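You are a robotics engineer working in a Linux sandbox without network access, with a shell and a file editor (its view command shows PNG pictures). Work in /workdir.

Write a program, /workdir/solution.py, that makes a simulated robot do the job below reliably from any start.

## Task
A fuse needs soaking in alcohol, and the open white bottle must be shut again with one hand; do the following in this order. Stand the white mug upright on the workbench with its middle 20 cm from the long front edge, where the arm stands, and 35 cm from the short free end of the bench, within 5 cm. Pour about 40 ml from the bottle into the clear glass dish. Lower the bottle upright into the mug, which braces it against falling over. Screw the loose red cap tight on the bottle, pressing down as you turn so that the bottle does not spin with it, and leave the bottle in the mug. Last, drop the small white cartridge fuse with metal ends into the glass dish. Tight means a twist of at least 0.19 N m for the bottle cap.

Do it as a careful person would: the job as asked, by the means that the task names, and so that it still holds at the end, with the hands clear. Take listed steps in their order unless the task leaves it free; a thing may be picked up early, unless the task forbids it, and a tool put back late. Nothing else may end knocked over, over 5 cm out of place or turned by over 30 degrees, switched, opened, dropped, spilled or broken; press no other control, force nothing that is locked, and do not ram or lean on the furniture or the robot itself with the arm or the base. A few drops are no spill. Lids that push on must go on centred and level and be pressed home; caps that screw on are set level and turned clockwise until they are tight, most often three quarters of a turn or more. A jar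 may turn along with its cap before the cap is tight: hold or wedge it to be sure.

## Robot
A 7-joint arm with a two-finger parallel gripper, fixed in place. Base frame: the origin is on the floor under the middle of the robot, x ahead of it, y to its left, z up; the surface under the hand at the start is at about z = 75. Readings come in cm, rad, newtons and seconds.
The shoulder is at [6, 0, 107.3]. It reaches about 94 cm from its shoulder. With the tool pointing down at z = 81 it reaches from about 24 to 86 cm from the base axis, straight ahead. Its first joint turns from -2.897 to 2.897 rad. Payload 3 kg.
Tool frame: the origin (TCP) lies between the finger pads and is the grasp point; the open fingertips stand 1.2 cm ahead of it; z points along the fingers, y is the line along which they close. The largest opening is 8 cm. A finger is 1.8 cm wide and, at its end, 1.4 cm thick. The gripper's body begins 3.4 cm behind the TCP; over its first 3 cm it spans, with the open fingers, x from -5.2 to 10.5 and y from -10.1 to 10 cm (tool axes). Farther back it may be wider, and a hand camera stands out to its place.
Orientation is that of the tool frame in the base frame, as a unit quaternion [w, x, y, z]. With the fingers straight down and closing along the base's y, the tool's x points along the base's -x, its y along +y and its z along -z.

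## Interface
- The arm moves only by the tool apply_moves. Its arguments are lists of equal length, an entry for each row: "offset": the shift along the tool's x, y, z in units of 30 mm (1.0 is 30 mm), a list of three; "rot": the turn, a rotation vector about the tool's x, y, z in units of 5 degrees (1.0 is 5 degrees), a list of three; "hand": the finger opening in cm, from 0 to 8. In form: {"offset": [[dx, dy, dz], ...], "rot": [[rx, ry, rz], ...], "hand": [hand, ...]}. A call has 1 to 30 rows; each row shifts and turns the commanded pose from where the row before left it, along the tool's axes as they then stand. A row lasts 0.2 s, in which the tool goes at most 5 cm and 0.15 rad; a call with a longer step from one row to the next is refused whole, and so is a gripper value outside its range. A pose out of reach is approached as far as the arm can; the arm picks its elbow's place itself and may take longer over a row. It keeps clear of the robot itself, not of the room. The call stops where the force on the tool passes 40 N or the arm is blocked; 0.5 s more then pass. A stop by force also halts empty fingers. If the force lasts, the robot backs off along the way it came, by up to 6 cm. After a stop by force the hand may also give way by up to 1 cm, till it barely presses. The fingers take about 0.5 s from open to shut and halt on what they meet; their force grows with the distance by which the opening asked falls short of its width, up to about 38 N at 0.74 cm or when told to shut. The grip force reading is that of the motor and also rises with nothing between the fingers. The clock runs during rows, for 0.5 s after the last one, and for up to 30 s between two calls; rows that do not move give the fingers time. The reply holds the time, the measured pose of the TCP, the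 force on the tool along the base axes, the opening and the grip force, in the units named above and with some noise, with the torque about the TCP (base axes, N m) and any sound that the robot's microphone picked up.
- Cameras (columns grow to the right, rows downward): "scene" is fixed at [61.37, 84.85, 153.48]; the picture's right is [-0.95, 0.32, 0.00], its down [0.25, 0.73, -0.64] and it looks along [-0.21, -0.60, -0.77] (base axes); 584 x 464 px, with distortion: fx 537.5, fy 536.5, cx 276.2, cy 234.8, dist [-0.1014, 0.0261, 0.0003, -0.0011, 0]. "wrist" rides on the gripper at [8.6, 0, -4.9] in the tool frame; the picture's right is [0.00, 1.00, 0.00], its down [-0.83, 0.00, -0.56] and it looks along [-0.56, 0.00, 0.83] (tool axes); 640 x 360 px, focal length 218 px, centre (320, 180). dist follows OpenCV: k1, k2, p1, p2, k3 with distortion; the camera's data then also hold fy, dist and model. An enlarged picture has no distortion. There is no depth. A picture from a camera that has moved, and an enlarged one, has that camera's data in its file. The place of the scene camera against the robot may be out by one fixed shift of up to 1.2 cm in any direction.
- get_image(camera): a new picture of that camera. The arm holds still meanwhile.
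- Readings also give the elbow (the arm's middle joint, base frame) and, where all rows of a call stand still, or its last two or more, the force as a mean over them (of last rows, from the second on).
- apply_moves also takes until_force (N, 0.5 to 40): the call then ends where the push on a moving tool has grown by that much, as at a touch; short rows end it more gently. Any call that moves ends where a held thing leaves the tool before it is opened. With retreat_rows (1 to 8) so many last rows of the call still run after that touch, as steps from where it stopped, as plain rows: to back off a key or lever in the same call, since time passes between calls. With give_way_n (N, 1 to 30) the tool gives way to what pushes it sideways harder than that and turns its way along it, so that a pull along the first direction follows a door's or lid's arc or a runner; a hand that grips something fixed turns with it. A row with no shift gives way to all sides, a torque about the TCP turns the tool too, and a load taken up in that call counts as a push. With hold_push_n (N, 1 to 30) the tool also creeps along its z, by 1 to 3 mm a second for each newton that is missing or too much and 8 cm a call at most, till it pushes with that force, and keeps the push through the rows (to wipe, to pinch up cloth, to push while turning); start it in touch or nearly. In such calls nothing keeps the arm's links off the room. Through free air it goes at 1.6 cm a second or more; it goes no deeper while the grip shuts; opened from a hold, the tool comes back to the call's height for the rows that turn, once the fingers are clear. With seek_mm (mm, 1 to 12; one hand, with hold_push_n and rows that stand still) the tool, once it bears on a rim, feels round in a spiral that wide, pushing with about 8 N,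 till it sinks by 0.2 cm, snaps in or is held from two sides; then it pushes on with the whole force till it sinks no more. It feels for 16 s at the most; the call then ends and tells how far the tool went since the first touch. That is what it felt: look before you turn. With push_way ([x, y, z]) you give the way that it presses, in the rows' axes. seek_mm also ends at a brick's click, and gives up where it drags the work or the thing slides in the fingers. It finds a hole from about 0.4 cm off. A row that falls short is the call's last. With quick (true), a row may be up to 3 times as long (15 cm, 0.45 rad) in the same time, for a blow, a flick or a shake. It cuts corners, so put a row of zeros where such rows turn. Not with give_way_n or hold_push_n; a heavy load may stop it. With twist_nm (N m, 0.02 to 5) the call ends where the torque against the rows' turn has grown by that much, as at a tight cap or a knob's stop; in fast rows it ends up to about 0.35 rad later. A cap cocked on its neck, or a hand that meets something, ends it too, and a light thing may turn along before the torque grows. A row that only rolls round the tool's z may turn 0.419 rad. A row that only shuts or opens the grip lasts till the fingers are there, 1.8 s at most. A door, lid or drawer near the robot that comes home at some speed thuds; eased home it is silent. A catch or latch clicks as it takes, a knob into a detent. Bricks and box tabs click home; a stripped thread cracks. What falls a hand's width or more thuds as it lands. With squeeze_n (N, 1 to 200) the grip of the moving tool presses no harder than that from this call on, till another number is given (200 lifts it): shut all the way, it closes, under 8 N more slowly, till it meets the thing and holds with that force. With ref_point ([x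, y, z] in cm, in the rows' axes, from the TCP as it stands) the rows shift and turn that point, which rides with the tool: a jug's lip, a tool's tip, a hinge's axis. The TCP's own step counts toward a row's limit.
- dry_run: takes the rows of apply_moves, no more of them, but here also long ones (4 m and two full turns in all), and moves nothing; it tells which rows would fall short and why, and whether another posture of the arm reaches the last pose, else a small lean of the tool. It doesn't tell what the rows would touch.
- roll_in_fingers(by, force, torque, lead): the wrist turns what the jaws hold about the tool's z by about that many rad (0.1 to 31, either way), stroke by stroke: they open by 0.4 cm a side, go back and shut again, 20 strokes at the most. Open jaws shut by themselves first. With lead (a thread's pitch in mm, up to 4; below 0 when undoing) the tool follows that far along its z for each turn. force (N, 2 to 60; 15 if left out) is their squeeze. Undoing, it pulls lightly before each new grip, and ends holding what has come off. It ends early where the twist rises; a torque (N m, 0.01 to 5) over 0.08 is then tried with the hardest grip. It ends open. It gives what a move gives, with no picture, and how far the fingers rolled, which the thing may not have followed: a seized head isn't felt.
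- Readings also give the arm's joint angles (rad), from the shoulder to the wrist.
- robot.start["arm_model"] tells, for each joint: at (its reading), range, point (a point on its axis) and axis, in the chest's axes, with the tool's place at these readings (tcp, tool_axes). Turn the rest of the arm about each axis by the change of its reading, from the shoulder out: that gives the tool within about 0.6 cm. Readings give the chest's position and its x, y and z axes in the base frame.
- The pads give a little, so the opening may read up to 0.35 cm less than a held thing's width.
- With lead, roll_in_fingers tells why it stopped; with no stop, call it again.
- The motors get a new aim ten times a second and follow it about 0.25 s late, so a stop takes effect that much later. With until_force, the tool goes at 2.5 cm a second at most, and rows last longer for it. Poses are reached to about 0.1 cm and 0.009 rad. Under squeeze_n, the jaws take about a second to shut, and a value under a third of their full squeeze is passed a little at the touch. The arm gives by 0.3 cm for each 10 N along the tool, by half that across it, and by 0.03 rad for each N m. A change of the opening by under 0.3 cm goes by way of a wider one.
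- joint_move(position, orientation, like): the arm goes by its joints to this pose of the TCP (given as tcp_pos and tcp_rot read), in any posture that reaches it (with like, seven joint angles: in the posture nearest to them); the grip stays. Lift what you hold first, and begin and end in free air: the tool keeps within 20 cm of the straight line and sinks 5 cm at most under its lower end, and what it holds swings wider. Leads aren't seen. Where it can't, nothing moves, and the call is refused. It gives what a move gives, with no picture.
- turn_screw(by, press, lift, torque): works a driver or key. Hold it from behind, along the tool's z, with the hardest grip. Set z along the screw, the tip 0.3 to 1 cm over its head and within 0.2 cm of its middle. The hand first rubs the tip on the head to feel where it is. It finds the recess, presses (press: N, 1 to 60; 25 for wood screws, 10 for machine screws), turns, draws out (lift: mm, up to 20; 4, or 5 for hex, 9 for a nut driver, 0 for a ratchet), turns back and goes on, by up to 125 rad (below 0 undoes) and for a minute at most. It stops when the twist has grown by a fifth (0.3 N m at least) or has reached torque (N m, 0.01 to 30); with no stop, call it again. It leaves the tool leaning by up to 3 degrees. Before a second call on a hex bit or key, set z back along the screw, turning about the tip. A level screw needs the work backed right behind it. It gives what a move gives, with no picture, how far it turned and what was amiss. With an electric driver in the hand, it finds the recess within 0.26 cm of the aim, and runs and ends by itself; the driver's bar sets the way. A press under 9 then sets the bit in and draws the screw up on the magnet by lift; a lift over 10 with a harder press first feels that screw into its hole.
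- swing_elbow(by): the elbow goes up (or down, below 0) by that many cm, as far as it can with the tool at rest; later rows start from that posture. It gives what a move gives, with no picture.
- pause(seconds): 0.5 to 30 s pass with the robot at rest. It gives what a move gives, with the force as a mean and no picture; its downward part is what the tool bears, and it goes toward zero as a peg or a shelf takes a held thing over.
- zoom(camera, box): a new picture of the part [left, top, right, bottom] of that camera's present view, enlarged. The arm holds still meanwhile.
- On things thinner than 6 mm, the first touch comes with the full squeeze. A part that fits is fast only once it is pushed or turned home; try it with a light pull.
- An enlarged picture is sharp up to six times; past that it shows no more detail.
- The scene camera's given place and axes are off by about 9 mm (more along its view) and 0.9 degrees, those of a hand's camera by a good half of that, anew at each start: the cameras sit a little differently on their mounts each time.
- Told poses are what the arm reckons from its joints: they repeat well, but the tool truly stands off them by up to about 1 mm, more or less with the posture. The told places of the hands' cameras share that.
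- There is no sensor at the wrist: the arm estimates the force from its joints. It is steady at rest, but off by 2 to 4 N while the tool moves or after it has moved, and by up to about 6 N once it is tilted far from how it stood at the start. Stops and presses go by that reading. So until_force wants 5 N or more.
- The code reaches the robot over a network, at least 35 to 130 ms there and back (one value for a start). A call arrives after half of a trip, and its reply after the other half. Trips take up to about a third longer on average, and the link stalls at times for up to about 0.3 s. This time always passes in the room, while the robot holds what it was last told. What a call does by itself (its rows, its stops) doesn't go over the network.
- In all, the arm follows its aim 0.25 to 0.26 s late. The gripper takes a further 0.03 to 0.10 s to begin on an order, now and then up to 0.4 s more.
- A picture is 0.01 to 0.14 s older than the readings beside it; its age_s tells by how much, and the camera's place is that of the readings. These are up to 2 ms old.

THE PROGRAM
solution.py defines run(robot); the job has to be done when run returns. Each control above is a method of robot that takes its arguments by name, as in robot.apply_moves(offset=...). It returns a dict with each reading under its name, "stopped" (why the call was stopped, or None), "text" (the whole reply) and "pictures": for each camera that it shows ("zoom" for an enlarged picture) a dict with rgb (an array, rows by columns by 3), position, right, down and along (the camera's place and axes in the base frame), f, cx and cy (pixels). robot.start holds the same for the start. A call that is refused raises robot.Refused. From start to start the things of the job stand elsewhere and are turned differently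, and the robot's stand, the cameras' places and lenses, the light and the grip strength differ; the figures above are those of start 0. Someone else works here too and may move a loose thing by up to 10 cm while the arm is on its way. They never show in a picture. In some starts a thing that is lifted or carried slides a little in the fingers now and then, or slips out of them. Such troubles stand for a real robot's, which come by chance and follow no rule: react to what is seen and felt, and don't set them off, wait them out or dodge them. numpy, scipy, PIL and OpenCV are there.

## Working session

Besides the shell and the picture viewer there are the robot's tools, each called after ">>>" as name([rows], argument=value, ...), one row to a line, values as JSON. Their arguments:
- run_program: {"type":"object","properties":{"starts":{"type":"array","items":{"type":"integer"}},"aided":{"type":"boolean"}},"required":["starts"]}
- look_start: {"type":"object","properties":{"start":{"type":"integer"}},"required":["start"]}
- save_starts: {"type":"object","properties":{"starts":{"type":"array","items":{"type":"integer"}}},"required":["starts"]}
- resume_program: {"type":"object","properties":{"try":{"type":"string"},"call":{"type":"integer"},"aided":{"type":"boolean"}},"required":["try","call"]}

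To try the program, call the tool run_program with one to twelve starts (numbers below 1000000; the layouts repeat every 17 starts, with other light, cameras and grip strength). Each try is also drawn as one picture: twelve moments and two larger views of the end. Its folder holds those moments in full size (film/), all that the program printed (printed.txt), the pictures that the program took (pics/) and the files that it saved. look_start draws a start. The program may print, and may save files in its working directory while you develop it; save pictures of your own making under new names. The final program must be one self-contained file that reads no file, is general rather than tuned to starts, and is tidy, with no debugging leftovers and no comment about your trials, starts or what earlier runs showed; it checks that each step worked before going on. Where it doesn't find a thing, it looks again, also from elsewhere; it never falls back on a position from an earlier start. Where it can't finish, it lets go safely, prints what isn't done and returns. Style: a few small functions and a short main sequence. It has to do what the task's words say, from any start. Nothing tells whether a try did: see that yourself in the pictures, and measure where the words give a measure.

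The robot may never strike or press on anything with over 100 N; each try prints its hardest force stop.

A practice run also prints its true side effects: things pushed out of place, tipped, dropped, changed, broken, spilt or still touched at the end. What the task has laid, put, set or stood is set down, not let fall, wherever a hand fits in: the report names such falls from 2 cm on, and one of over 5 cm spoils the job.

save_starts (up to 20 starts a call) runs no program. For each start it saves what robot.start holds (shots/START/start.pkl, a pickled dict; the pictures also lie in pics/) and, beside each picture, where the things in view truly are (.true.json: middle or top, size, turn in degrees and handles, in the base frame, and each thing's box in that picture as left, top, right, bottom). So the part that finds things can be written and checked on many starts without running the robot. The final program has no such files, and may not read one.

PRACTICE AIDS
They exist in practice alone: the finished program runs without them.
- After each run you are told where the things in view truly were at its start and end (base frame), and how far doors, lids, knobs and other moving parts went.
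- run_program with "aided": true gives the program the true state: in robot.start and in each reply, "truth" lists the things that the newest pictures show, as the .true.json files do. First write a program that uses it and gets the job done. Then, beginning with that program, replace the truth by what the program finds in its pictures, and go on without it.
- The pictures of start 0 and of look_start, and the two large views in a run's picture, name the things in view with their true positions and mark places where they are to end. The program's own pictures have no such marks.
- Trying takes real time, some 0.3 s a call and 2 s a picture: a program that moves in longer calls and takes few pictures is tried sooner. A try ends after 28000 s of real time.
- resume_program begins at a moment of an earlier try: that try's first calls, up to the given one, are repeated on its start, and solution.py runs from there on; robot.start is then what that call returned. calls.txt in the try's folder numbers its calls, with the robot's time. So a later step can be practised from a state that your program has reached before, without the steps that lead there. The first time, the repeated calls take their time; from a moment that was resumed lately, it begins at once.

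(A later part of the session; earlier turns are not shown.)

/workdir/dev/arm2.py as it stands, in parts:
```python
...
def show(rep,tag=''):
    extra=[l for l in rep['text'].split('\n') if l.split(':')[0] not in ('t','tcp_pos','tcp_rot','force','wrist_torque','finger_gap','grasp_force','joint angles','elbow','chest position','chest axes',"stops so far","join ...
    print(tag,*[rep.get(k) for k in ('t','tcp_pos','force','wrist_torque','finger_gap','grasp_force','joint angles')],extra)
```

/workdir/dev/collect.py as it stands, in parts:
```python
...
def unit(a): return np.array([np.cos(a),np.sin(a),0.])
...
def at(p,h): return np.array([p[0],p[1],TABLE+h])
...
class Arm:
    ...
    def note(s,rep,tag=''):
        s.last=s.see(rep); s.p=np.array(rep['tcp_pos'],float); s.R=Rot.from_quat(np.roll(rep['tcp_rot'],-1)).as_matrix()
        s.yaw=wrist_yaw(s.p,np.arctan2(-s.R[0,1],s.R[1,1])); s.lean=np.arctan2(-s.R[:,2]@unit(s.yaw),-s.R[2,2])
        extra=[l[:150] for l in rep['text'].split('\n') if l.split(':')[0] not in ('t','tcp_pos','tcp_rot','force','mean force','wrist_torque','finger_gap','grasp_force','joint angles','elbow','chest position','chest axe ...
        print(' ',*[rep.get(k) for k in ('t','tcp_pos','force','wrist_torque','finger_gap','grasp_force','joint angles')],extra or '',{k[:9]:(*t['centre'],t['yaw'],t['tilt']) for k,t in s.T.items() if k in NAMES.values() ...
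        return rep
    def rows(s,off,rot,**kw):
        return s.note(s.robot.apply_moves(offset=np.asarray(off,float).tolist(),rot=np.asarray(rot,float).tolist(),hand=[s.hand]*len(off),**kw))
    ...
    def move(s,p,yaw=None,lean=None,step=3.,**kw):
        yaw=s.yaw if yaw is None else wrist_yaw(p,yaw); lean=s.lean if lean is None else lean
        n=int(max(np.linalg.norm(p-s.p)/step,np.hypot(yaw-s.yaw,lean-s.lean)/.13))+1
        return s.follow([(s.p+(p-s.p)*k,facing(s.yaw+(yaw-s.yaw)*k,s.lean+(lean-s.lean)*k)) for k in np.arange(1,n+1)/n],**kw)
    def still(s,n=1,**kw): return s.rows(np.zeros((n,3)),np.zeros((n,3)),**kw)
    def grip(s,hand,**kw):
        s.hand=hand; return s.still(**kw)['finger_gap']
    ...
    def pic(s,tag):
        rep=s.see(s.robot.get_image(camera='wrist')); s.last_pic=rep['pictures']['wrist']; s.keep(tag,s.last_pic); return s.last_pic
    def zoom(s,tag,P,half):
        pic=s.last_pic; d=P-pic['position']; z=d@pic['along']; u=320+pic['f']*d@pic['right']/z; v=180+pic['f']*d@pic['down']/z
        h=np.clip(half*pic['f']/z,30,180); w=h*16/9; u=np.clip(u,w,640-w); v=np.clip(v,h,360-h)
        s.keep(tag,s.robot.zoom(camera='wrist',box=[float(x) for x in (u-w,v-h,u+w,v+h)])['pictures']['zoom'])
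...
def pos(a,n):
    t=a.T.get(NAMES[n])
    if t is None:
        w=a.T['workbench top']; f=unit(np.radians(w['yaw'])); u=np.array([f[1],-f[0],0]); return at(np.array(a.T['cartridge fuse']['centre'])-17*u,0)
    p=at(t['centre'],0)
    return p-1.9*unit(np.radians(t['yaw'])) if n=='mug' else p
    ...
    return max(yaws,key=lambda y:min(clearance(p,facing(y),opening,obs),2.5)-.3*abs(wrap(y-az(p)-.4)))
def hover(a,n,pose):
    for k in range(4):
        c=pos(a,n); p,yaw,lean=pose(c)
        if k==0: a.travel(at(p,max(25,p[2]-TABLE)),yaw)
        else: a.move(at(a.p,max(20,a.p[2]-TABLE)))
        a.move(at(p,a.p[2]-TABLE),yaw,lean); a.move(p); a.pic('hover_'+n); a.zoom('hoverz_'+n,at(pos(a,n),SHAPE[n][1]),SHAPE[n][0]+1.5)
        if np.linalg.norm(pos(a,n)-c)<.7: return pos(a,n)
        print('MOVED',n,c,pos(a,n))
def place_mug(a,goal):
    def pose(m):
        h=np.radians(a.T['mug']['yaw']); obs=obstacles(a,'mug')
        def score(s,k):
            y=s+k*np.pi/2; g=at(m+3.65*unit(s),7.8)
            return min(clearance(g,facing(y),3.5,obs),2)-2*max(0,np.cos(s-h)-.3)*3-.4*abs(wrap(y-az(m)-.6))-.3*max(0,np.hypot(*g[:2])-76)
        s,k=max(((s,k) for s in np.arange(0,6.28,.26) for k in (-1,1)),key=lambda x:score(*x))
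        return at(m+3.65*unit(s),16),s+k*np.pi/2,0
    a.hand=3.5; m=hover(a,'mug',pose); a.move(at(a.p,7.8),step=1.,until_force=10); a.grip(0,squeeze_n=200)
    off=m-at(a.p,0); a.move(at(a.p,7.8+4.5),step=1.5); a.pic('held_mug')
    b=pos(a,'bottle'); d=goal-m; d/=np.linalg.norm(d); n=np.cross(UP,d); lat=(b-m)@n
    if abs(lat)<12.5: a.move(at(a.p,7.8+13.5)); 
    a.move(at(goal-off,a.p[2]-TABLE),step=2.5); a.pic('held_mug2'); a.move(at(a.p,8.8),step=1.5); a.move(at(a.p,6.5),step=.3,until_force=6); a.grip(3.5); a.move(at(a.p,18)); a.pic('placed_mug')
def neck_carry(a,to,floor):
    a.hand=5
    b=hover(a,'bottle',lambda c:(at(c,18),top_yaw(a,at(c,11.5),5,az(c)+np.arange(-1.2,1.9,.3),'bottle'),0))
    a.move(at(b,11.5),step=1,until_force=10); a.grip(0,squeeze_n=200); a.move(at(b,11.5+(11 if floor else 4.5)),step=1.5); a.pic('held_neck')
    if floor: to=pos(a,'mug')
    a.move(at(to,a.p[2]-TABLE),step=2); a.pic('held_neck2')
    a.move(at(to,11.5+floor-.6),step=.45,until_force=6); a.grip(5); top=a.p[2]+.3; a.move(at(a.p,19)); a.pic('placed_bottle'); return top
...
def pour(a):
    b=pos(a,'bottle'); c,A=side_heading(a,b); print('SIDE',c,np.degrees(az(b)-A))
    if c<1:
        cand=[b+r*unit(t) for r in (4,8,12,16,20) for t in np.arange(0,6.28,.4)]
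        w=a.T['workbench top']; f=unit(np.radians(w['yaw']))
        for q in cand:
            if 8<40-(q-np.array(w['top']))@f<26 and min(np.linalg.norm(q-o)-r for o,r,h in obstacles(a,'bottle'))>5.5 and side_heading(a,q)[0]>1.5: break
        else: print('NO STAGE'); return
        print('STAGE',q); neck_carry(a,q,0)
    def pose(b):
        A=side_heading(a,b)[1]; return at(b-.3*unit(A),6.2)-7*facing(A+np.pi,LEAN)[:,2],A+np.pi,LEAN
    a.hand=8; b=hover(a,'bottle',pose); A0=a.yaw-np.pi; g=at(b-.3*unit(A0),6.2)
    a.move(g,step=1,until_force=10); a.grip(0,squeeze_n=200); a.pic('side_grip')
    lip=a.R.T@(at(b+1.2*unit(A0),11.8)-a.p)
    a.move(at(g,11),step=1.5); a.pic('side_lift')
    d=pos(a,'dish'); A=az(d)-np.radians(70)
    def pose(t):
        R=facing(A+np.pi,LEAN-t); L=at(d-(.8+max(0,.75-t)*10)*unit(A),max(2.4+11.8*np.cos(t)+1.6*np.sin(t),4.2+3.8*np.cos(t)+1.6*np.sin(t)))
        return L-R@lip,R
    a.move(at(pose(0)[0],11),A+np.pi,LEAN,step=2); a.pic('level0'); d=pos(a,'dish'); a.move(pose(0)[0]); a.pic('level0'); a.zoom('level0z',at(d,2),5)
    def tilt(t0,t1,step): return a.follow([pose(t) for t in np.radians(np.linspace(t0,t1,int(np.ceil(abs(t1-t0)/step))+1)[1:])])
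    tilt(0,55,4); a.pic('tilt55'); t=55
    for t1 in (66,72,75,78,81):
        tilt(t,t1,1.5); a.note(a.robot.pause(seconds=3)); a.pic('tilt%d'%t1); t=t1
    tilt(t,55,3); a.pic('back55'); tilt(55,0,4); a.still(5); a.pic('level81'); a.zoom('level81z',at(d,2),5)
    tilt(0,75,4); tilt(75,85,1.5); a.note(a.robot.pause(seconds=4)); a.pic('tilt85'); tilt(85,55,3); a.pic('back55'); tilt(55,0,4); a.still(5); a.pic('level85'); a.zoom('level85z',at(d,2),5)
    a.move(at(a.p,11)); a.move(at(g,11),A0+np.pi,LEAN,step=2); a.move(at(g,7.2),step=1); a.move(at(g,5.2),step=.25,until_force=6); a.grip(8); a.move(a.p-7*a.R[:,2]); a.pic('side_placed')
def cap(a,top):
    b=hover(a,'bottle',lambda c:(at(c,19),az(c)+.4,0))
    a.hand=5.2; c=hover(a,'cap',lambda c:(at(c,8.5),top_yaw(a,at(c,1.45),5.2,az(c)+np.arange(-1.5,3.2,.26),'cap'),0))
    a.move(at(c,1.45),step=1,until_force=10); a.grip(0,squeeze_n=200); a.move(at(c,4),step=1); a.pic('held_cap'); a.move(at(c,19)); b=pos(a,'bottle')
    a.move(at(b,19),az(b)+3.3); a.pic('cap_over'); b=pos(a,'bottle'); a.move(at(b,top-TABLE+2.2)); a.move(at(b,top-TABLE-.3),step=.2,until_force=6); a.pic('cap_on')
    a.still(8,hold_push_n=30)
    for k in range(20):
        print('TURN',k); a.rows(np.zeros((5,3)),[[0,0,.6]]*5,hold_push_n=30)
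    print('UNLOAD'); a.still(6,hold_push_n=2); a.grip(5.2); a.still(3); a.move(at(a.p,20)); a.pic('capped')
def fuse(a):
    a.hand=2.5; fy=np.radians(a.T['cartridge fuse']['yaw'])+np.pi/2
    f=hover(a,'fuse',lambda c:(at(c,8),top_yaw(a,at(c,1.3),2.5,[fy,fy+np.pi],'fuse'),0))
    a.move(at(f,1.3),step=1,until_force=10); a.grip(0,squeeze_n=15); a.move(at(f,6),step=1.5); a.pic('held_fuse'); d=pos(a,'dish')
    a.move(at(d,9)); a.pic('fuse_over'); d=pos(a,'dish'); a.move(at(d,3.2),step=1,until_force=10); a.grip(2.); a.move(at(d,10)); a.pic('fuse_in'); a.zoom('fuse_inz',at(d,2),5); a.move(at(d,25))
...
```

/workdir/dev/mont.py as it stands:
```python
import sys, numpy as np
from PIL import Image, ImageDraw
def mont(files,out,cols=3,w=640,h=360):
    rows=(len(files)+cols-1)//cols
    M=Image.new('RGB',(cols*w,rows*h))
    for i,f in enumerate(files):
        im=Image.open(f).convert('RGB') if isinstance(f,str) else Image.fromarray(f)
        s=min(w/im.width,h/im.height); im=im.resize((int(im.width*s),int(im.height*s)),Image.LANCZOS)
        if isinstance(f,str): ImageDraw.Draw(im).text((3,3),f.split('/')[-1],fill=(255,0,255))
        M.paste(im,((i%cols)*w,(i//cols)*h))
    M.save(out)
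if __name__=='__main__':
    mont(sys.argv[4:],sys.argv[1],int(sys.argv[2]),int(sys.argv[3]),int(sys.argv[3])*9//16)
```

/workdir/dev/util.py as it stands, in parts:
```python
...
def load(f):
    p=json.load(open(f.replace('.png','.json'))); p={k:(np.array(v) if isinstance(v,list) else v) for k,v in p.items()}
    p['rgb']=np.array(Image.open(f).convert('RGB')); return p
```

```bash
cd /workdir; ls runs/010_start12 runs/010_start2; for r in 12 2; do echo == $r; grep -v "^$" runs/010_start$r/printed.txt | grep -v "^  " | grep -v TURN| cut -c1-200; done; cat > dev/log.py <<'E'
import sys,re,ast
# log.py RUN FROM TO name...
L=[l for l in open(sys.argv[1]+'/printed.txt') if l.strip()]
on=False
for l in L:
    if l.startswith(sys.argv[2]): on=True
    elif on and l.startswith(sys.argv[3]): break
    if not on or l.startswith('TURN'): continue
    if l.startswith('  ') and "{'" in l:
        i=l.rindex("{'"); T=ast.literal_eval(l[i:]); h=l[:i]
        h=re.sub(r'\[(-?[\d.]+, ){6}(-?[\d.]+)\]',r'q7=\2',h)
        print(h.replace(', ',' ')[:170],*[' '.join(map(str,v)) for k,v in T.items() if any(k.startswith(n) for n in sys.argv[4:])],sep='|')
    else: print(l.rstrip()[:200])
E
python3 dev/log.py runs/010_start2 FUSE XX cartr;  python3 dev/log.py runs/010_start12 CAP FUSE alco "bottle c" | tail -32
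```

```text
runs/010_start12:
calls.txt
data.pkl
film
film.png
pics
printed.txt
solution.py

runs/010_start2:
calls.txt
data.pkl
film
film.png
pics
printed.txt
solution.py
== 12
MUG
POUR
SIDE -0.8204036376679937 50.0
STAGE [48.44813337 53.13236275 75.        ]
LOWER
CAP
UNLOAD
FUSE
== 2
MUG
POUR
SIDE 1.1091909925025782 50.0
LOWER
CAP
UNLOAD
FUSE
FUSE
  209.1 [68.16 27.22 97.91] [0.4 0.3 -0.3] [0.01 0.11 0.24] 2.55 0.1 q7=1.812  |57.0 12.0 75.3 180.0 90
  214.1 [57.02 12.03 100.04] [1.4 0.7 0.7] [0.1 0.24 0.03] 2.55 0.0 q7=-1.342  |57.0 12.0 75.3 180.0 90
  214.9 [57.01 11.98 100.05] [0.5 0.2 0.2] [0.14 0.16 0.03] 2.55 0.1 q7=-1.342  |57.0 12.0 75.3 180.0 90
  216.7 [57.1 12.02 82.99] [-0.4 0.1 -0.6] [-0.06 -0.01 0.08] 2.55 0.1 q7=-1.4  |57.0 12.0 75.3 180.0 90
  220.1 [56.94 12.04 76.27] [-0.1 -1.0 0.6] [0.23 -0.07 0.23] 2.55 0.2 q7=-1.442  |51.5 17.2 75.3 0.0 90
  221.5 [56.94 11.99 76.26] [0.9 -0.8 -0.3] [0.29 0.09 0.14] 0.0 10.4 q7=-1.449  |51.5 17.2 75.3 0.0 90
  222.9 [56.92 12.01 81.0] [1.3 -0.7 -1.0] [0.19 0.25 -0.02] 0.0 10.3 q7=-1.415  |51.5 17.2 75.3 0.0 90
  225.6 [69.33 -12.25 83.97] [-0.5 0.2 -1.1] [-0.06 -0.14 0.09] 0.0 10.1 q7=-1.859  |51.5 17.2 75.3 0.0 90
  228.6 [69.29 -12.27 78.2] [-0.5 0.1 0.8] [0.04 -0.16 0.17] 0.0 9.6 q7=-1.866  |51.5 17.2 75.3 0.0 90
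  229.5 [69.35 -12.18 78.19] [0.0 -0.4 0.9] [0.07 -0.12 0.17] 2.0 0.1 q7=-1.864  |51.5 17.2 75.3 0.0 90
  230.7 [69.21 -12.28 85.0] [-0.2 -0.5 0.0] [0.15 0.07 -0.12] 2.0 0.1 q7=-1.859  |51.5 17.2 75.3 0.0 90
  232.7 [69.23 -12.25 100.05] [-0.6 0.9 -0.5] [0.06 -0.03 -0.1] 2.0 0.0 q7=-1.813  |51.5 17.2 75.3 0.0 90
  178.1 [50.85 36.78 76.48] [0.4 -0.5 0.2] [-0.12 -0.04 0.12] 3.26 35.2 q7=-0.237  |30.0 71.1 81.6 174.0 0|50.8 36.8 75.8 -135.0 0
  179.3 [50.89 36.81 79.01] [0.5 -0.8 -0.6] [0.01 0.11 -0.11] 3.26 35.3 q7=-0.237  |30.0 71.1 81.6 174.0 0|50.9 36.8 78.3 -135.0 0
  181.1 [50.85 36.81 93.95] [-0.5 -0.2 -1.8] [0.02 -0.04 -0.11] 3.26 34.8 q7=-0.25  |30.0 71.1 81.6 174.0 0|50.8 36.8 93.2 -135.0 0
  187.3 [30.24 71.18 94.1] [-1.6 1.0 0.3] [-0.27 -0.15 -0.05] 3.26 35.3 q7=-2.985  |30.0 71.1 81.6 174.0 0|30.2 71.2 93.4 66.0 0
  188.5 [29.93 71.16 89.77] [-0.8 0.5 0.3] [-0.08 -0.15 0.03] 3.26 35.0 q7=-2.972  |30.0 71.1 81.6 174.0 0|29.9 71.2 89.1 67.0 1
  191.5 [29.97 71.08 88.11] [0.1 0.5 0.2] [-0.05 -0.07 0.02] 3.26 35.1 q7=-2.972 ["stopped in row 12: the force on the tool changed by as much as was asked; the commanded|29.9 71.1 81.6 174.0 0|29.9 71.1 87.4 67.0 0
  193.9 [30.06 71.27 87.87] [-1.6 -4.1 27.6] [-0.03 -0.07 0.04] 3.26 35.0 q7=-2.969  |30.0 71.2 81.6 175.0 1|30.0 71.3 87.4 68.0 1
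  195.5 [30.09 71.26 87.83] [-0.6 -3.3 30.0] [-0.04 -0.12 0.03] 3.26 34.6 q7=-2.719  |30.0 71.2 81.6 174.0 1|30.0 71.3 87.4 53.0 1
  197.2 [29.99 71.31 87.82] [-0.4 -3.7 29.0] [-0.03 -0.17 0.07] 3.26 35.0 q7=-2.471  |29.9 71.3 81.6 174.0 0|30.0 71.3 87.3 38.0 0
  198.8 [30.08 71.35 87.8] [-1.5 -4.7 31.1] [-0.25 -0.26 -0.01] 3.26 35.3 q7=-2.227  |30.0 71.3 81.6 173.0 0|30.0 71.3 87.3 23.0 1
  200.4 [30.06 71.32 87.78] [-2.5 -2.1 29.0] [-0.42 -0.26 0.05] 3.26 35.1 q7=-1.986  |30.0 71.3 81.6 173.0 0|30.0 71.3 87.3 8.0 1
  202.1 [30.05 71.34 87.76] [-0.5 -2.9 28.3] [-0.3 -0.23 0.04] 3.26 35.1 q7=-1.74  |30.0 71.4 81.6 173.0 0|30.0 71.3 87.3 -7.0 1
  203.7 [30.06 71.32 87.72] [-1.6 -2.8 30.3] [-0.57 -0.07 0.0] 3.26 35.1 q7=-1.499  |30.0 71.4 81.6 172.0 0|30.0 71.4 87.3 -22.0 1
  205.3 [30.05 71.34 87.7] [-0.8 -2.8 28.9] [-0.29 0.0 0.06] 3.26 34.8 q7=-1.257  |30.0 71.4 81.6 172.0 0|30.0 71.4 87.3 -37.0 0
  207.0 [30.01 71.35 87.68] [-1.5 -2.1 29.0] [-0.34 0.11 0.03] 3.26 34.2 q7=-1.014  |30.0 71.4 81.6 172.0 0|30.0 71.4 87.2 -52.0 0
  208.6 [30.0 71.41 87.67] [-1.2 -2.9 28.9] [-0.26 0.15 -0.02] 3.26 34.9 q7=-0.77  |30.0 71.4 81.6 172.0 0|30.0 71.4 87.2 -67.0 0
  210.2 [30.02 71.4 87.65] [-1.8 -1.2 29.1] [-0.21 -0.03 0.01] 3.26 35.3 q7=-0.531  |30.0 71.5 81.6 172.0 0|30.0 71.4 87.2 -82.0 0
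  211.9 [30.03 71.43 87.62] [-0.6 -1.0 28.4] [0.0 0.06 0.09] 3.26 34.8 q7=-0.284  |30.0 71.5 81.6 172.0 0|30.0 71.5 87.2 -97.0 0
  213.5 [30.04 71.42 87.62] [-1.0 -1.4 29.1] [-0.12 0.06 -0.01] 3.26 35.1 q7=-0.042  |30.0 71.5 81.6 171.0 0|30.0 71.5 87.2 -111.0 0
  215.2 [30.06 71.43 87.61] [-0.7 -1.5 30.1] [-0.14 -0.17 -0.04] 3.26 34.3 q7=0.206  |30.0 71.5 81.6 171.0 0|30.1 71.5 87.2 -127.0 0
  216.8 [30.06 71.42 87.59] [-0.9 -1.6 29.7] [-0.01 -0.28 -0.04] 3.26 35.1 q7=0.45  |30.0 71.5 81.6 171.0 0|30.1 71.5 87.1 -142.0 1
  218.4 [30.06 71.4 87.57] [-0.2 -0.2 29.1] [-0.31 -0.26 -0.07] 3.26 35.1 q7=0.698  |30.0 71.5 81.6 171.0 0|30.1 71.5 87.1 -157.0 1
  220.2 [30.06 71.46 87.53] [-1.1 -1.6 30.6] [-0.49 -0.21 0.1] 3.26 34.7 q7=0.942  |30.1 71.5 81.6 170.0 0|30.1 71.5 87.1 -172.0 1
  221.8 [30.04 71.41 87.53] [-0.8 -0.3 28.9] [-0.46 -0.33 0.16] 3.26 35.0 q7=1.173  |30.0 71.5 81.6 170.0 1|30.1 71.4 87.1 174.0 1
  223.4 [30.15 71.39 87.5] [0.9 0.5 29.4] [-0.57 0.03 0.21] 3.26 35.1 q7=1.414  |30.2 71.4 81.6 164.0 1|30.2 71.4 87.1 159.0 1
  225.2 [30.22 71.3 87.5] [2.4 -3.5 31.1] [-0.47 0.07 0.14] 3.26 35.3 q7=1.656  |30.3 71.3 81.6 152.0 0|30.2 71.3 87.1 144.0 1
  226.8 [30.18 71.35 87.52] [0.6 -3.5 31.2] [-0.5 0.09 0.32] 3.26 34.9 q7=1.897  |30.2 71.3 81.6 137.0 0|30.2 71.3 87.1 129.0 0
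UNLOAD
  228.7 [29.97 70.99 87.54] [1.0 1.3 3.3] [-0.04 0.11 -0.05] 3.26 35.1 q7=1.906  |30.0 71.0 81.6 137.0 0|30.0 71.0 87.1 128.0 0
  229.8 [29.96 71.04 87.44] [0.0 0.8 0.9] [-0.1 0.07 -0.07] 5.15 0.0 q7=1.906  |29.9 70.9 81.6 139.0 0|29.9 70.9 87.1 130.0 0
  231.1 [29.96 71.05 87.46] [0.1 0.8 0.9] [-0.11 0.07 -0.08] 5.15 0.1 q7=1.906  |29.9 70.9 81.6 139.0 0|29.9 70.9 87.1 130.0 0
  232.4 [29.94 71.03 94.98] [-0.2 -0.2 0.2] [-0.07 -0.04 -0.07] 5.15 0.0 q7=1.922  |29.9 70.9 81.6 139.0 0|29.9 70.9 87.1 130.0 0
```

```bash
cd /workdir
grep -n " 216.8\| 218.4\| 193.9" runs/010_start12/calls.txt; sed '/^def run/,$d' dev/collect.py > solution.py; cat >> solution.py <<'E'
def run(robot):
    import io,contextlib
    out=[]
    with contextlib.redirect_stdout(io.StringIO()):
        a=Arm(robot); a.hand=0
        def rel(): return (a.T['bottle cap']['yaw']-a.T['alcohol bottle']['yaw'])%360
        def regrip():
            a.still(6,hold_push_n=2); a.grip(5.2); p=a.p.copy(); a.move(p,a.yaw+np.radians(100)); a.move(p,a.yaw+np.radians(100)); a.grip(0)
        def strokes(n,tag,**kw):
            tq=[];fz=[]
            for k in range(n):
                a.rows(np.zeros((3,3)),[[0,0,.5]]*3,**kw); tq.append(a.last['wrist_torque'][2]); fz.append(a.last['force'][2])
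                if a.last['stopped']: out.append(a.last['stopped'])
            out.append('%s tq %.3f +- %.3f (last half %.3f) fz %.1f rel %s pos %s mug %s q7 %s'%(tag,np.mean(tq),np.std(tq)/n**.5,np.mean(tq[n//2:]),np.mean(fz),rel(),a.p,a.T['mug']['yaw'],a.last['joint angles'][6]))
        a.pic('x'); regrip(); a.grip(5.2); strokes(20,'air'); a.grip(0); regrip()
        for push in (8,16,23):
            a.still(6,hold_push_n=push); strokes(10,push,hold_push_n=push)
        regrip(); a.still(8,hold_push_n=30); strokes(16,30,hold_push_n=30)
        a.rows([[0,0,.05]],[[0,0,0]]); strokes(8,'plain')
        regrip(); a.grip(5.2); strokes(20,'air')
    print('\n'.join(out))
E
```

```text
139:139 193.9 s apply_moves
153:153 216.8 s apply_moves
154:154 218.4 s apply_moves
```

>>> resume_program(try="runs/010_start12", call=153, aided=true)

```text
start 12: the program crashed; ended at 307 s after 71 calls; force stops 0; side effects: none; picture: runs/011_start12/film.png
truly, at the start (base frame, cm): mug middle [70.3, 25.6, 79.7], turned -47.0 degrees; alcohol bottle middle [44.7, 60.2, 80.9], turned 174.0 degrees; glass dish middle [63.7, 41.1, 76.6], turned -102.0 degrees; cartridge fuse middle [38.9, 48.8, 75.3], turned -135.0 degrees; bottle cap middle [50.9, 36.8, 75.7], turned -135.0 degrees
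truly, at the end (base frame, cm): mug middle [31.0, 69.5, 79.7], turned -60.0 degrees; workbench top top [87.7, 45.3, 75.0], turned -135.0 degrees; alcohol bottle middle [29.7, 71.2, 81.6], turned 169.0 degrees; glass dish middle [63.7, 41.1, 76.6], turned -102.0 degrees; cartridge fuse middle [38.9, 48.8, 75.3], turned -135.0 degrees; bottle cap middle [29.7, 71.2, 87.2], turned -153.0 degrees; magnifying glass middle [33.2, 96.9, 75.9], turned -115.0 degrees; cross screwdriver middle [56.9, 76.0, 76.5], turned -130.0 degrees; antistatic brush middle [68.0, 76.5, 75.6], turned -127.0 degrees; controller board middle [68.6, 61.5, 75.8], turned -38.0 degrees
truly, parts that move: extractor rotor turns from 0 (shut) to 360 (open) degrees: 0 at the start, 0 to 0 on the way, 0 at the end; temperature knob turns from 0 (shut) to 240 (open) degrees: 0 at the start, 0 to 0 on the way, 0 at the end
Traceback (most recent call last):
  File "solution.py", line 165, in run
    regrip(); a.still(8,hold_push_n=30); strokes(16,30,hold_push_n=30)
    ~~~~~~^^
  File "solution.py", line 155, in regrip
    a.still(6,hold_push_n=2); a.grip(5.2); p=a.p.copy(); a.move(p,a.yaw+np.radians(100)); a.move(p,a.yaw+np.radians(100)); a.grip(0)
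                                                         ~~~~~~^^^^^^^^^^^^^^^^^^^^^^^^^
  File "solution.py", line 35, in move
    return s.follow([(s.p+(p-s.p)*k,facing(s.yaw+(yaw-s.yaw)*k,s.lean+(lean-s.lean)*k)) for k in np.arange(1,n+1)/n],**kw)
           ~~~~~~~~^^^^^^^^^^^^^^^^^^^^^^^^^^^^^^^^^^^^^^^^^^^^^^^^^^^^^^^^^^^^^^^^^^^^^^^^^^^^^^^^^^^^^^^^^^^^^^^^^^^^^^^
  File "solution.py", line 30, in follow
    if s.rows(off,rot,**kw)['stopped']: return False
       ~~~~~~^^^^^^^^^^^^^^
  File "solution.py", line 24, in rows
    return s.note(s.robot.apply_moves(offset=np.asarray(off,float).tolist(),rot=np.asarray(rot,float).tolist(),hand=[s.hand]*len(off),**kw))
                  ~~~~~~~~~~~~~~~~~~~^^^^^^^^^^^^^^^^^^^^^^^^^^^^^^^^^^^^^^^^^^^^^^^^^^^^^^^^^^^^^^^^^^^^^^^^^^^^^^^^^^^^^^^^^^^^^^^^^^^^^^
Refused: row 1 steps farther than a row can; nothing moved
```

```bash
cd /workdir; python3 - <<'E'
t=open('solution.py').read()
t=t.replace("p=a.p.copy(); a.move(p,a.yaw+np.radians(100)); a.move(p,a.yaw+np.radians(100)); a.grip(0)","d=(-2.6-a.last['joint angles'][6])/np.radians(5)/15; a.rows(np.zeros((15,3)),[[0,0,d]]*15); a.grip(0)")
open('solution.py','w').write(t)
E
```

```text
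(no output)
```

>>> resume_program(try="runs/010_start12", call=153, aided=true)

```text
start 12: the program ran to its end; ended at 378 s after 119 calls; force stops 0; side effects: none; picture: runs/012_start12/film.png
truly, at the start (base frame, cm): mug middle [70.3, 25.6, 79.7], turned -47.0 degrees; alcohol bottle middle [44.7, 60.2, 80.9], turned 174.0 degrees; glass dish middle [63.7, 41.1, 76.6], turned -102.0 degrees; cartridge fuse middle [38.9, 48.8, 75.3], turned -135.0 degrees; bottle cap middle [50.9, 36.8, 75.7], turned -135.0 degrees
truly, at the end (base frame, cm): mug middle [30.7, 69.4, 79.7], turned -67.0 degrees; alcohol bottle middle [29.8, 71.1, 81.6], turned -180.0 degrees; glass dish middle [63.7, 41.1, 76.6], turned -102.0 degrees; cartridge fuse middle [38.9, 48.8, 75.3], turned -135.0 degrees; bottle cap middle [29.8, 71.1, 87.1], turned 176.0 degrees; magnifying glass middle [33.2, 96.9, 75.9], turned -115.0 degrees; cross screwdriver middle [56.9, 76.0, 76.5], turned -130.0 degrees; antistatic brush middle [68.0, 76.5, 75.6], turned -127.0 degrees; controller board middle [68.6, 61.5, 75.8], turned -38.0 degrees
air tq 0.016 +- 0.015 (last half 0.034) fz -0.1 rel 47.0 pos [30.02 71.05 87.41] mug -60.0 q7 0.056
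8 tq -0.000 +- 0.014 (last half 0.028) fz 8.1 rel 5.0 pos [30.03 71.09 87.12] mug -60.0 q7 -1.183
16 tq 0.074 +- 0.016 (last half 0.108) fz 16.2 rel 1.0 pos [30.08 71.28 87.11] mug -61.0 q7 0.035
23 tq 0.207 +- 0.013 (last half 0.228) fz 23.0 rel 355.0 pos [30.13 71.34 87.05] mug -62.0 q7 1.246
30 tq 0.199 +- 0.017 (last half 0.233) fz 29.9 rel 355.0 pos [30.15 71.46 86.75] mug -65.0 q7 -0.368
plain tq 0.182 +- 0.016 (last half 0.185) fz 32.5 rel 356.0 pos [30.28 71.44 86.75] mug -67.0 q7 0.611
air tq -0.030 +- 0.010 (last half -0.031) fz 0.2 rel 356.0 pos [29.94 71.04 86.7 ] mug -67.0 q7 0.075
```

```bash
cd /workdir
cat > dev/show.py <<'E'
import sys,pickle
from mont import mont
# show.py cols width tags(comma) runs...
ims=[]
for r in sys.argv[4:]:
    D=pickle.load(open(r+'/data.pkl','rb'))
    for t in sys.argv[3].split(','):
        x=[d for d in D if d['tag']==t]
        if x: ims.append(x[-1]['pic']['rgb'])
w=int(sys.argv[2]); mont(ims,'/workdir/pics/m.png',int(sys.argv[1]),w,w*9//16)
E
python3 dev/show.py 4 480 tilt72,tilt75,tilt78,tilt81,tilt85,back55,level81z,level85z runs/010_start12 runs/010_start2
```

```text
(no output)
```

View /workdir/pics/m.png

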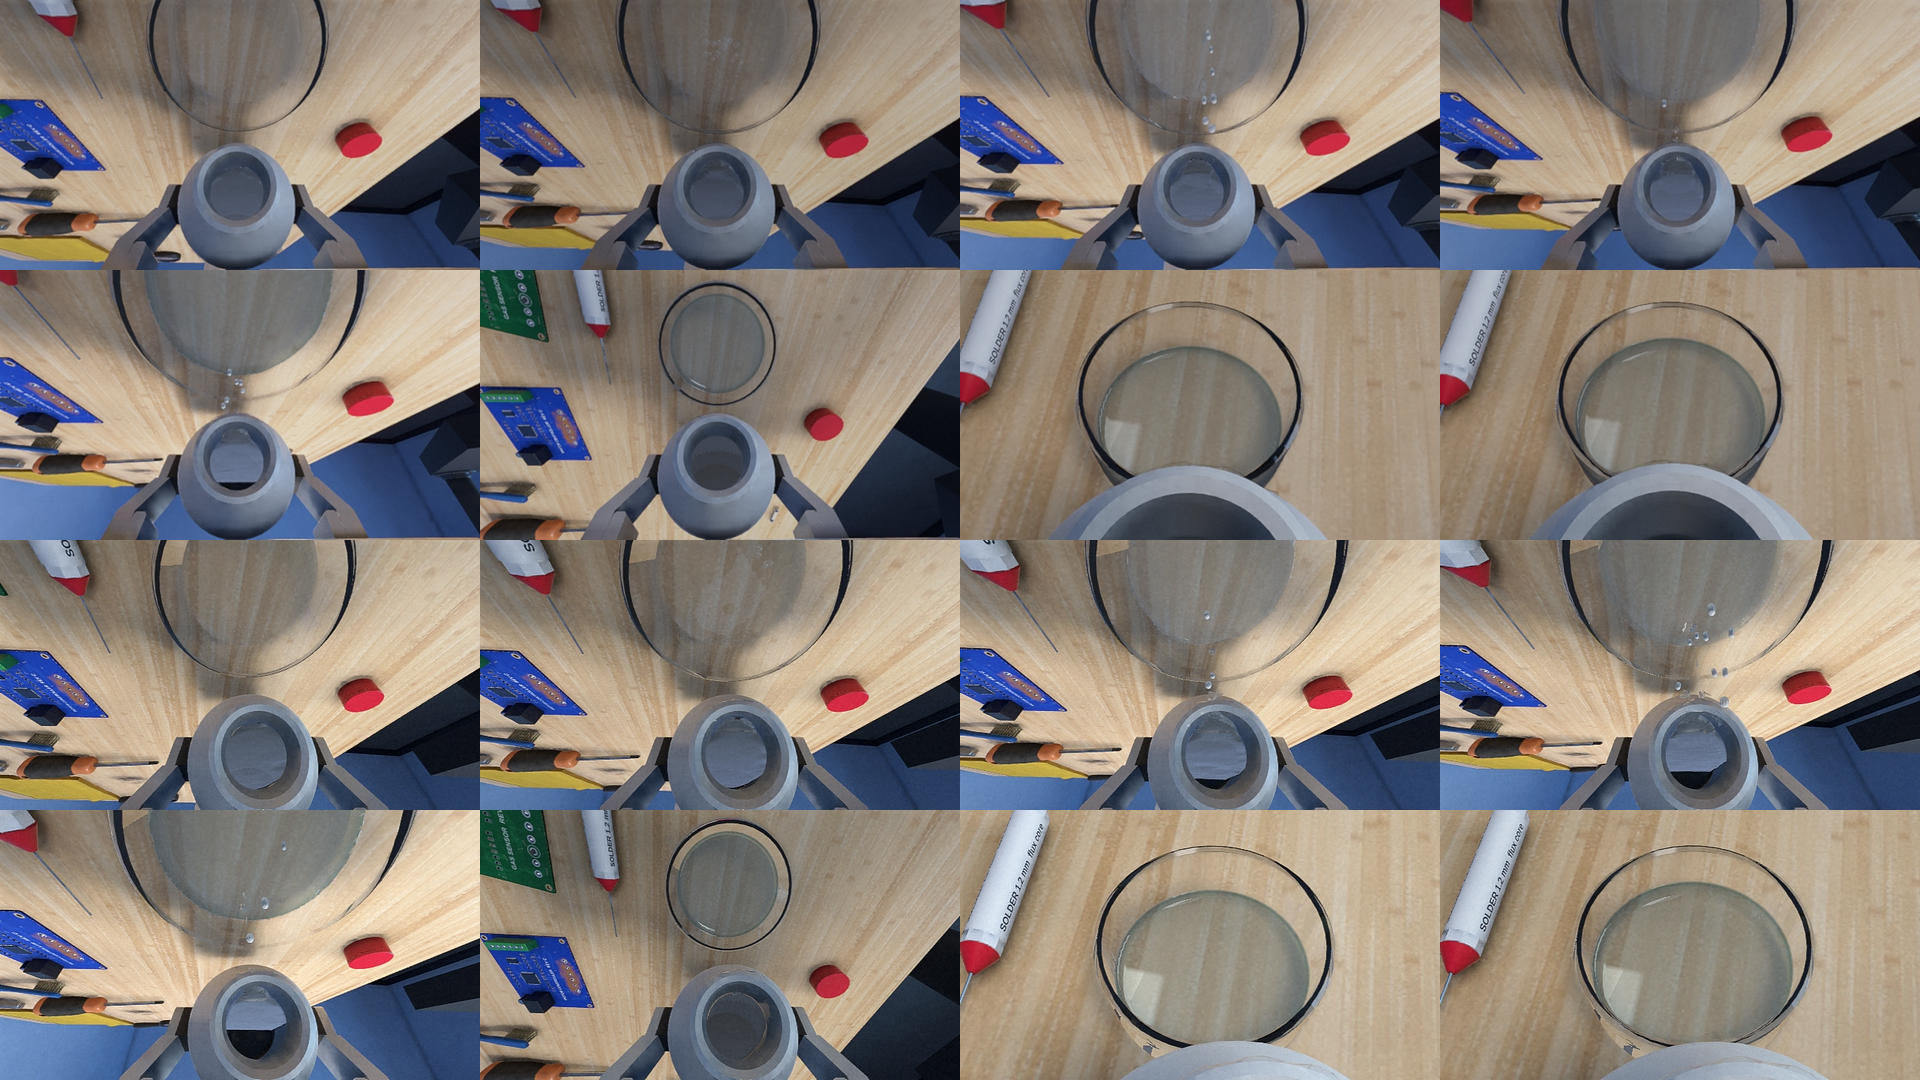

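```bash
cd /workdir; python3 - <<'E'
t=open('dev/collect.py').read()
t=t.replace('''def hover(a,n,pose):
    for k in range(4):''','''def hover(a,n,pose,final=None):
    for k in range(4):''')
t=t.replace('''        if np.linalg.norm(pos(a,n)-c)<.7: return pos(a,n)
''','''        if np.linalg.norm(pos(a,n)-c)<.7:
            if final is None: return pos(a,n)
            c=pos(a,n); p0=a.p.copy(); g=final(c)
            for f in (.33,.66,1):
                a.move(p0+(g-p0)*f,step=1,until_force=10); a.pic('near%.1f_'%f+n)
                if np.linalg.norm(pos(a,n)-c)>.7: break
            else: return c
            print('AT',f); a.move(p0)
''')
t=t.replace("m=hover(a,'mug',pose); a.move(at(a.p,7.8),step=1.,until_force=10);","m=hover(a,'mug',pose,lambda c:at(a.p,7.8));")
t=t.replace("""'bottle'),0))
    a.move(at(b,11.5),step=1,until_force=10); a.grip""","""'bottle'),0),lambda c:at(c,11.5))
    a.grip""")
t=t.replace("b=hover(a,'bottle',pose); A0=a.yaw-np.pi;","b=hover(a,'bottle',pose,lambda c:at(c+.3*unit(a.yaw),6.2)); A0=a.yaw-np.pi;").replace("    a.move(g,step=1,until_force=10); a.grip(0,squeeze_n=200); a.pic('side_grip')","    a.grip(0,squeeze_n=200); a.pic('side_grip')")
t=t.replace("""'cap'),0))
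    a.move(at(c,1.45),step=1,until_force=10); a.grip""","""'cap'),0),lambda c:at(c,1.45))
    a.grip""")
t=t.replace("""'fuse'),0))
    a.move(at(f,1.3),step=1,until_force=10); a.grip""","""'fuse'),0),lambda c:at(c,1.3))
    a.grip""")
t=t.replace("for t1 in (66,72,75,78,81):","for t1 in (72,77):")
t=t.replace("tilt(t,55,3); a.pic('back55'); tilt(55,0,4); a.still(5); a.pic('level81'); a.zoom('level81z',at(d,2),5)","""def look(tag):
        a.move(a.p-2.5*unit(A)); a.still(5); a.pic(tag); a.zoom(tag+'z',at(d,2),5); a.move(pose(0)[0])
    tilt(t,55,3); tilt(55,0,4); look('level77'); tilt(0,75,4); tilt(75,81,1.5); a.note(a.robot.pause(seconds=4)); tilt(81,55,3); tilt(55,0,4); look('level81')""")
t=t.replace("a.still(5); a.pic('level85'); a.zoom('level85z',at(d,2),5)","look('level85')")
t=t.replace("a.move(pose(0)[0]); a.pic('level0'); a.zoom('level0z',at(d,2),5)","a.move(pose(0)[0]-2.5*unit(A)); a.pic('level0'); a.zoom('level0z',at(d,2),5); a.move(pose(0)[0])")
t=t.replace("print('\\n'*2200)","print(' '*3000+'.')")
open('dev/collect.py','w').write(t)
E
cp dev/collect.py solution.py
```

```text
(no output)
```

>>> run_program(starts=[1,3,4,5,6,7,8,9,13,14], aided=true)

```text
start 1: the program ran to its end; ended at 259 s after 196 calls; force stops 0; side effects: none; picture: runs/013_start1/film.png
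truly, at the start (base frame, cm): mug middle [63.0, 20.9, 79.7], turned 89.0 degrees; alcohol bottle middle [50.1, 42.7, 80.9], turned -179.0 degrees; glass dish middle [39.8, 37.4, 76.6], turned -118.0 degrees; cartridge fuse middle [31.8, 41.7, 75.3], turned -135.0 degrees; bottle cap middle [43.8, 29.7, 75.7], turned -135.0 degrees
truly, at the end (base frame, cm): mug middle [29.0, 61.8, 79.7], turned 91.0 degrees; alcohol bottle middle [50.7, 42.2, 80.9], turned 132.0 degrees; glass dish middle [39.8, 37.4, 76.6], turned -118.0 degrees; bottle cap middle [50.7, 42.2, 86.4], turned 66.0 degrees; solder wire dispenser middle [64.6, 39.5, 75.8], turned 47.0 degrees; controller board middle [61.5, 54.4, 75.8], turned -38.0 degrees; sensor board middle [70.7, 45.3, 75.6], turned -51.0 degrees; cross screwdriver middle [49.9, 68.9, 76.5], turned -130.0 degrees; antistatic brush middle [60.9, 69.5, 75.6], turned -127.0 degrees
truly, parts that move: fume extractor switch turns from -12 (shut) to 12 (open) degrees: -12 at the start, -12 to -12 on the way, -12 at the end; extractor rotor turns from 0 (shut) to 360 (open) degrees: 0 at the start, 0 to 0 on the way, 0 at the end; temperature knob turns from 0 (shut) to 240 (open) degrees: 0 at the start, 0 to 0 on the way, 0 at the end
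                                                                                                                                                                                                                                                                                                                                                                                                                                                                                                                                                                                                                                                                                                                                                                                                                                                                                                                                                                                                                                                                                                                                                                                                                                                                                                                                                                                                                                                                                                                                                                                                                                                                                                                                                                                                                                                                                                                                                                                                                                                                                                                                                                                                                                                                                                                                                                                                                                                                                                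                                                                                                  .

start 3: the program ran to its end; ended at 251 s after 197 calls; force stops 0; side effects: none; picture: runs/013_start3/film.png
truly, at the start (base frame, cm): mug middle [54.7, 16.7, 79.7], turned -44.0 degrees; workbench top top [80.6, 38.2, 75.0], turned -135.0 degrees; alcohol bottle middle [50.3, 45.9, 80.9], turned -27.0 degrees; glass dish middle [54.0, 34.9, 76.6], turned 160.0 degrees; cartridge fuse middle [31.8, 41.7, 75.3], turned -135.0 degrees; bottle cap middle [43.8, 29.7, 75.7], turned -135.0 degrees
truly, at the end (base frame, cm): mug middle [30.1, 59.2, 79.7], turned -44.0 degrees; workbench top top [80.6, 38.2, 75.0], turned -135.0 degrees; alcohol bottle middle [28.9, 60.4, 81.6], turned -65.0 degrees; glass dish middle [54.0, 34.9, 76.6], turned 160.0 degrees; solder wire dispenser middle [64.6, 39.5, 75.8], turned 47.0 degrees; sensor board middle [70.7, 45.3, 75.6], turned -51.0 degrees; controller board middle [61.5, 54.4, 75.8], turned -38.0 degrees; bottle cap middle [28.9, 60.4, 87.1], turned 157.0 degrees; extractor rotor middle [81.2, 57.1, 81.5], turned to 0.0 degrees (shut 0.0, open 360.0); fume extractor middle [81.7, 57.6, 82.4], turned -45.0 degrees; soldering iron cord middle [85.5, 30.6, 75.7]; antistatic brush middle [60.9, 69.5, 75.6], turned -127.0 degrees; cross screwdriver middle [49.9, 68.9, 76.5], turned -130.0 degrees
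truly, parts that move: extractor rotor turns from 0 (shut) to 360 (open) degrees: 0 at the start, 0 to 0 on the way, 0 at the end; fume extractor switch turns from -12 (shut) to 12 (open) degrees: -12 at the start, -12 to -12 on the way, -12 at the end
                                                                                                                                                                                                                                                                                                                                                                                                                                                                                                                                                                                                                                                                                                                                                                                                                                                                                                                                                                                                                                                                                                                                                                                                                                                                                                                                                                                                                                                                                                                                                                                                                                                                                                                                                                                                                                                                                                                                                                                                                                                                                                                                                                                                                                  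                                                                                                                                                                                                                                                                                                                                                                .

start 4: the program ran to its end; ended at 278 s after 217 calls; force stops 0; side effects: none; picture: runs/013_start4/film.png
truly, at the start (base frame, cm): mug middle [58.4, 12.1, 79.7], turned -37.0 degrees; workbench top top [80.6, 38.2, 75.0], turned -135.0 degrees; alcohol bottle middle [43.3, 50.6, 80.9], turned -84.0 degrees; glass dish middle [47.7, 19.8, 76.6], turned 63.0 degrees; cartridge fuse middle [31.8, 41.7, 75.3], turned -135.0 degrees; bottle cap middle [43.8, 29.7, 75.7], turned -135.0 degrees
truly, at the end (base frame, cm): mug middle [30.4, 59.1, 79.7], turned -39.0 degrees; workbench top top [80.6, 38.2, 75.0], turned -135.0 degrees; alcohol bottle middle [29.0, 60.2, 81.6], turned -127.0 degrees; glass dish middle [47.7, 19.8, 76.6], turned 63.0 degrees; solder wire dispenser middle [64.6, 39.5, 75.8], turned 47.0 degrees; sensor board middle [70.7, 45.3, 75.6], turned -51.0 degrees; controller board middle [61.5, 54.4, 75.8], turned -38.0 degrees
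truly, parts that move: fume extractor switch turns from -12 (shut) to 12 (open) degrees: -12 at the start, -12 to -12 on the way, -12 at the end; extractor rotor turns from 0 (shut) to 360 (open) degrees: 0 at the start, 0 to 0 on the way, 0 at the end
                                                                                                                                                                                                                                                                                                                                                                                                                                                                                                                                                                                                                                                                                                                                                                                                                                                                                                                                                                                                                                                                                                                                                                                                                                                                                                                                                                                                                                                                                                                                                                                                                                                                                                                                                                                                                                                                                                                                                                                                                                                                                                                                                                                                                                  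                                                                                                                                                                                                                                                                                                                                                                .

start 5: the program ran to its end; ended at 245 s after 204 calls; force stops 0; side effects: none; picture: runs/013_start5/film.png
truly, at the start (base frame, cm): mug middle [64.9, 28.3, 79.7], turned 97.0 degrees; workbench top top [80.6, 45.3, 75.0], turned -135.0 degrees; alcohol bottle middle [53.4, 56.4, 80.9], turned -28.0 degrees; glass dish middle [45.3, 48.0, 76.6], turned -115.0 degrees; cartridge fuse middle [31.8, 48.8, 75.3], turned -135.0 degrees
truly, at the end (base frame, cm): mug middle [28.8, 68.9, 79.7], turned 91.0 degrees; workbench top top [80.6, 45.3, 75.0], turned -135.0 degrees; alcohol bottle middle [28.8, 66.9, 81.6], turned -63.0 degrees; glass dish middle [45.3, 48.0, 76.6], turned -115.0 degrees; cartridge fuse middle [45.4, 48.0, 75.7], turned -134.0 degrees; bottle cap middle [28.8, 66.9, 87.1], turned 90.0 degrees; solder wire dispenser middle [64.6, 46.5, 75.8], turned 47.0 degrees; controller board middle [61.5, 61.5, 75.8], turned -38.0 degrees; sensor board middle [70.7, 52.3, 75.6], turned -51.0 degrees; cross screwdriver middle [49.9, 76.0, 76.5], turned -130.0 degrees; antistatic brush middle [60.9, 76.5, 75.6], turned -127.0 degrees; fume extractor switch middle [82.5, 59.4, 88.3], turned to -12.0 degrees (shut -12.0, open 12.0); extractor rotor middle [81.2, 64.2, 81.5], turned to 0.0 degrees (shut 0.0, open 360.0); fume extractor middle [81.7, 64.7, 82.4], turned -45.0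 degrees; soldering iron middle [86.0, 52.2, 79.4], turned -45.0 degrees
truly, parts that move: fume extractor switch turns from -12 (shut) to 12 (open) degrees: -12 at the start, -12 to -12 on the way, -12 at the end; extractor rotor turns from 0 (shut) to 360 (open) degrees: 0 at the start, 0 to 0 on the way, 0 at the end; temperature knob turns from 0 (shut) to 240 (open) degrees: 0 at the start, 0 to 0 on the way, 0 at the end
                                                                                                                                                                                                                                                                                                                                                                                                                                                                                                                                                                                                                                                                                                                                                                                                                                                                                                                                                                                                                                                                                                                                                                                                                                                                                                                                                                                                                                                                                                                                                                                                                                                                                                                                                                                                                                                                                                                                                                                                                                            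                                                                                                                                                                                                                                                                                                                                                                                                                                                                                                                                                      .

start 6: the program ran to its end; ended at 278 s after 217 calls; force stops 0; side effects: none; picture: runs/013_start6/film.png
truly, at the start (base frame, cm): mug middle [54.6, -19.4, 79.7], turned 93.0 degrees; workbench top top [89.0, -25.0, 75.0], turned -180.0 degrees; alcohol bottle middle [64.8, 15.2, 80.9], turned 27.0 degrees; glass dish middle [70.3, -7.8, 76.6], turned -7.0 degrees; cartridge fuse middle [57.0, 12.0, 75.3], turned 180.0 degrees
truly, at the end (base frame, cm): mug middle [68.1, 28.9, 79.7], turned 93.0 degrees; workbench top top [89.0, -25.0, 75.0], turned -180.0 degrees; alcohol bottle middle [68.1, 26.9, 81.6], turned -8.0 degrees; glass dish middle [70.3, -7.8, 76.6], turned -6.0 degrees; solder wire dispenser middle [78.6, -12.7, 75.8], turned 2.0 degrees; sensor board middle [87.0, -13.0, 75.6], turned -96.0 degrees; controller board middle [87.0, 0.0, 75.8], turned -83.0 degrees; soldering iron middle [97.8, -23.9, 79.4], turned -90.0 degrees; bottle cap middle [68.1, 26.9, 87.1], turned 80.0 degrees; extractor rotor middle [102.8, -12.0, 81.5], turned to 0.0 degrees (shut 0.0, open 360.0); fume extractor middle [103.5, -12.0, 82.4], turned -90.0 degrees; soldering iron cord middle [87.1, -33.8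, 75.7]; antistatic brush middle [97.2, 11.0, 75.6], turned -172.0 degrees; cross screwdriver middle [89.0, 18.5, 76.5], turned -175.0 degrees; soldering iron stand middle [100.5, -24.0, 77.9], turned 180.0 degrees
truly, parts that move: extractor rotor turns from 0 (shut) to 360 (open) degrees: 0 at the start, 0 to 0 on the way, 0 at the end; fume extractor switch turns from -12 (shut) to 12 (open) degrees: -12 at the start, -12 to -12 on the way, -12 at the end
                                                                                                                                                                                                                                                                                                                                                                                                                                                                                                                                                                                                                                                                                                                                                                                                                                                                                                                                                                                                                                                                                                                                                                                                                                                                                                                                                                                                                                                                                                                                                                                                                                                                                                                                                                                                                                                                                                                                                                                                           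                                                                                                                                                                                                                                                                                                                                                                                                                                                                                                                                                                                       .

start 7: the program ran to its end; ended at 271 s after 217 calls; force stops 0; side effects: none; picture: runs/013_start7/film.png
truly, at the start (base frame, cm): mug middle [58.9, 19.9, 79.7], turned -79.0 degrees; workbench top top [77.1, 41.7, 75.0], turned -135.0 degrees; alcohol bottle middle [38.4, 49.6, 80.9], turned 175.0 degrees; glass dish middle [49.0, 39.5, 76.6], turned -14.0 degrees; cartridge fuse middle [28.3, 45.3, 75.3], turned -135.0 degrees; bottle cap middle [40.3, 33.2, 75.7], turned -135.0 degrees
truly, at the end (base frame, cm): mug middle [25.6, 62.0, 79.7], turned -76.0 degrees; alcohol bottle middle [25.2, 63.9, 81.6], turned 139.0 degrees; glass dish middle [49.0, 39.5, 76.6], turned -14.0 degrees; solder wire dispenser middle [61.0, 43.0, 75.8], turned 47.0 degrees; controller board middle [58.0, 58.0, 75.8], turned -38.0 degrees; sensor board middle [67.2, 48.8, 75.6], turned -51.0 degrees; bottle cap middle [25.2, 63.9, 87.1], turned 128.0 degrees; extractor rotor middle [77.6, 60.7, 81.5], turned to 0.0 degrees (shut 0.0, open 360.0); fume extractor middle [78.1, 61.2, 82.4], turned -45.0 degrees; cross screwdriver middle [46.3, 72.5, 76.5], turned -130.0 degrees;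 antistatic brush middle [57.4, 73.0, 75.6], turned -127.0 degrees
truly, parts that move: fume extractor switch turns from -12 (shut) to 12 (open) degrees: -12 at the start, -12 to -12 on the way, -12 at the end; extractor rotor turns from 0 (shut) to 360 (open) degrees: 0 at the start, 0 to 0 on the way, 0 at the end; temperature knob turns from 0 (shut) to 240 (open) degrees: 0 at the start, 0 to 0 on the way, 0 at the end
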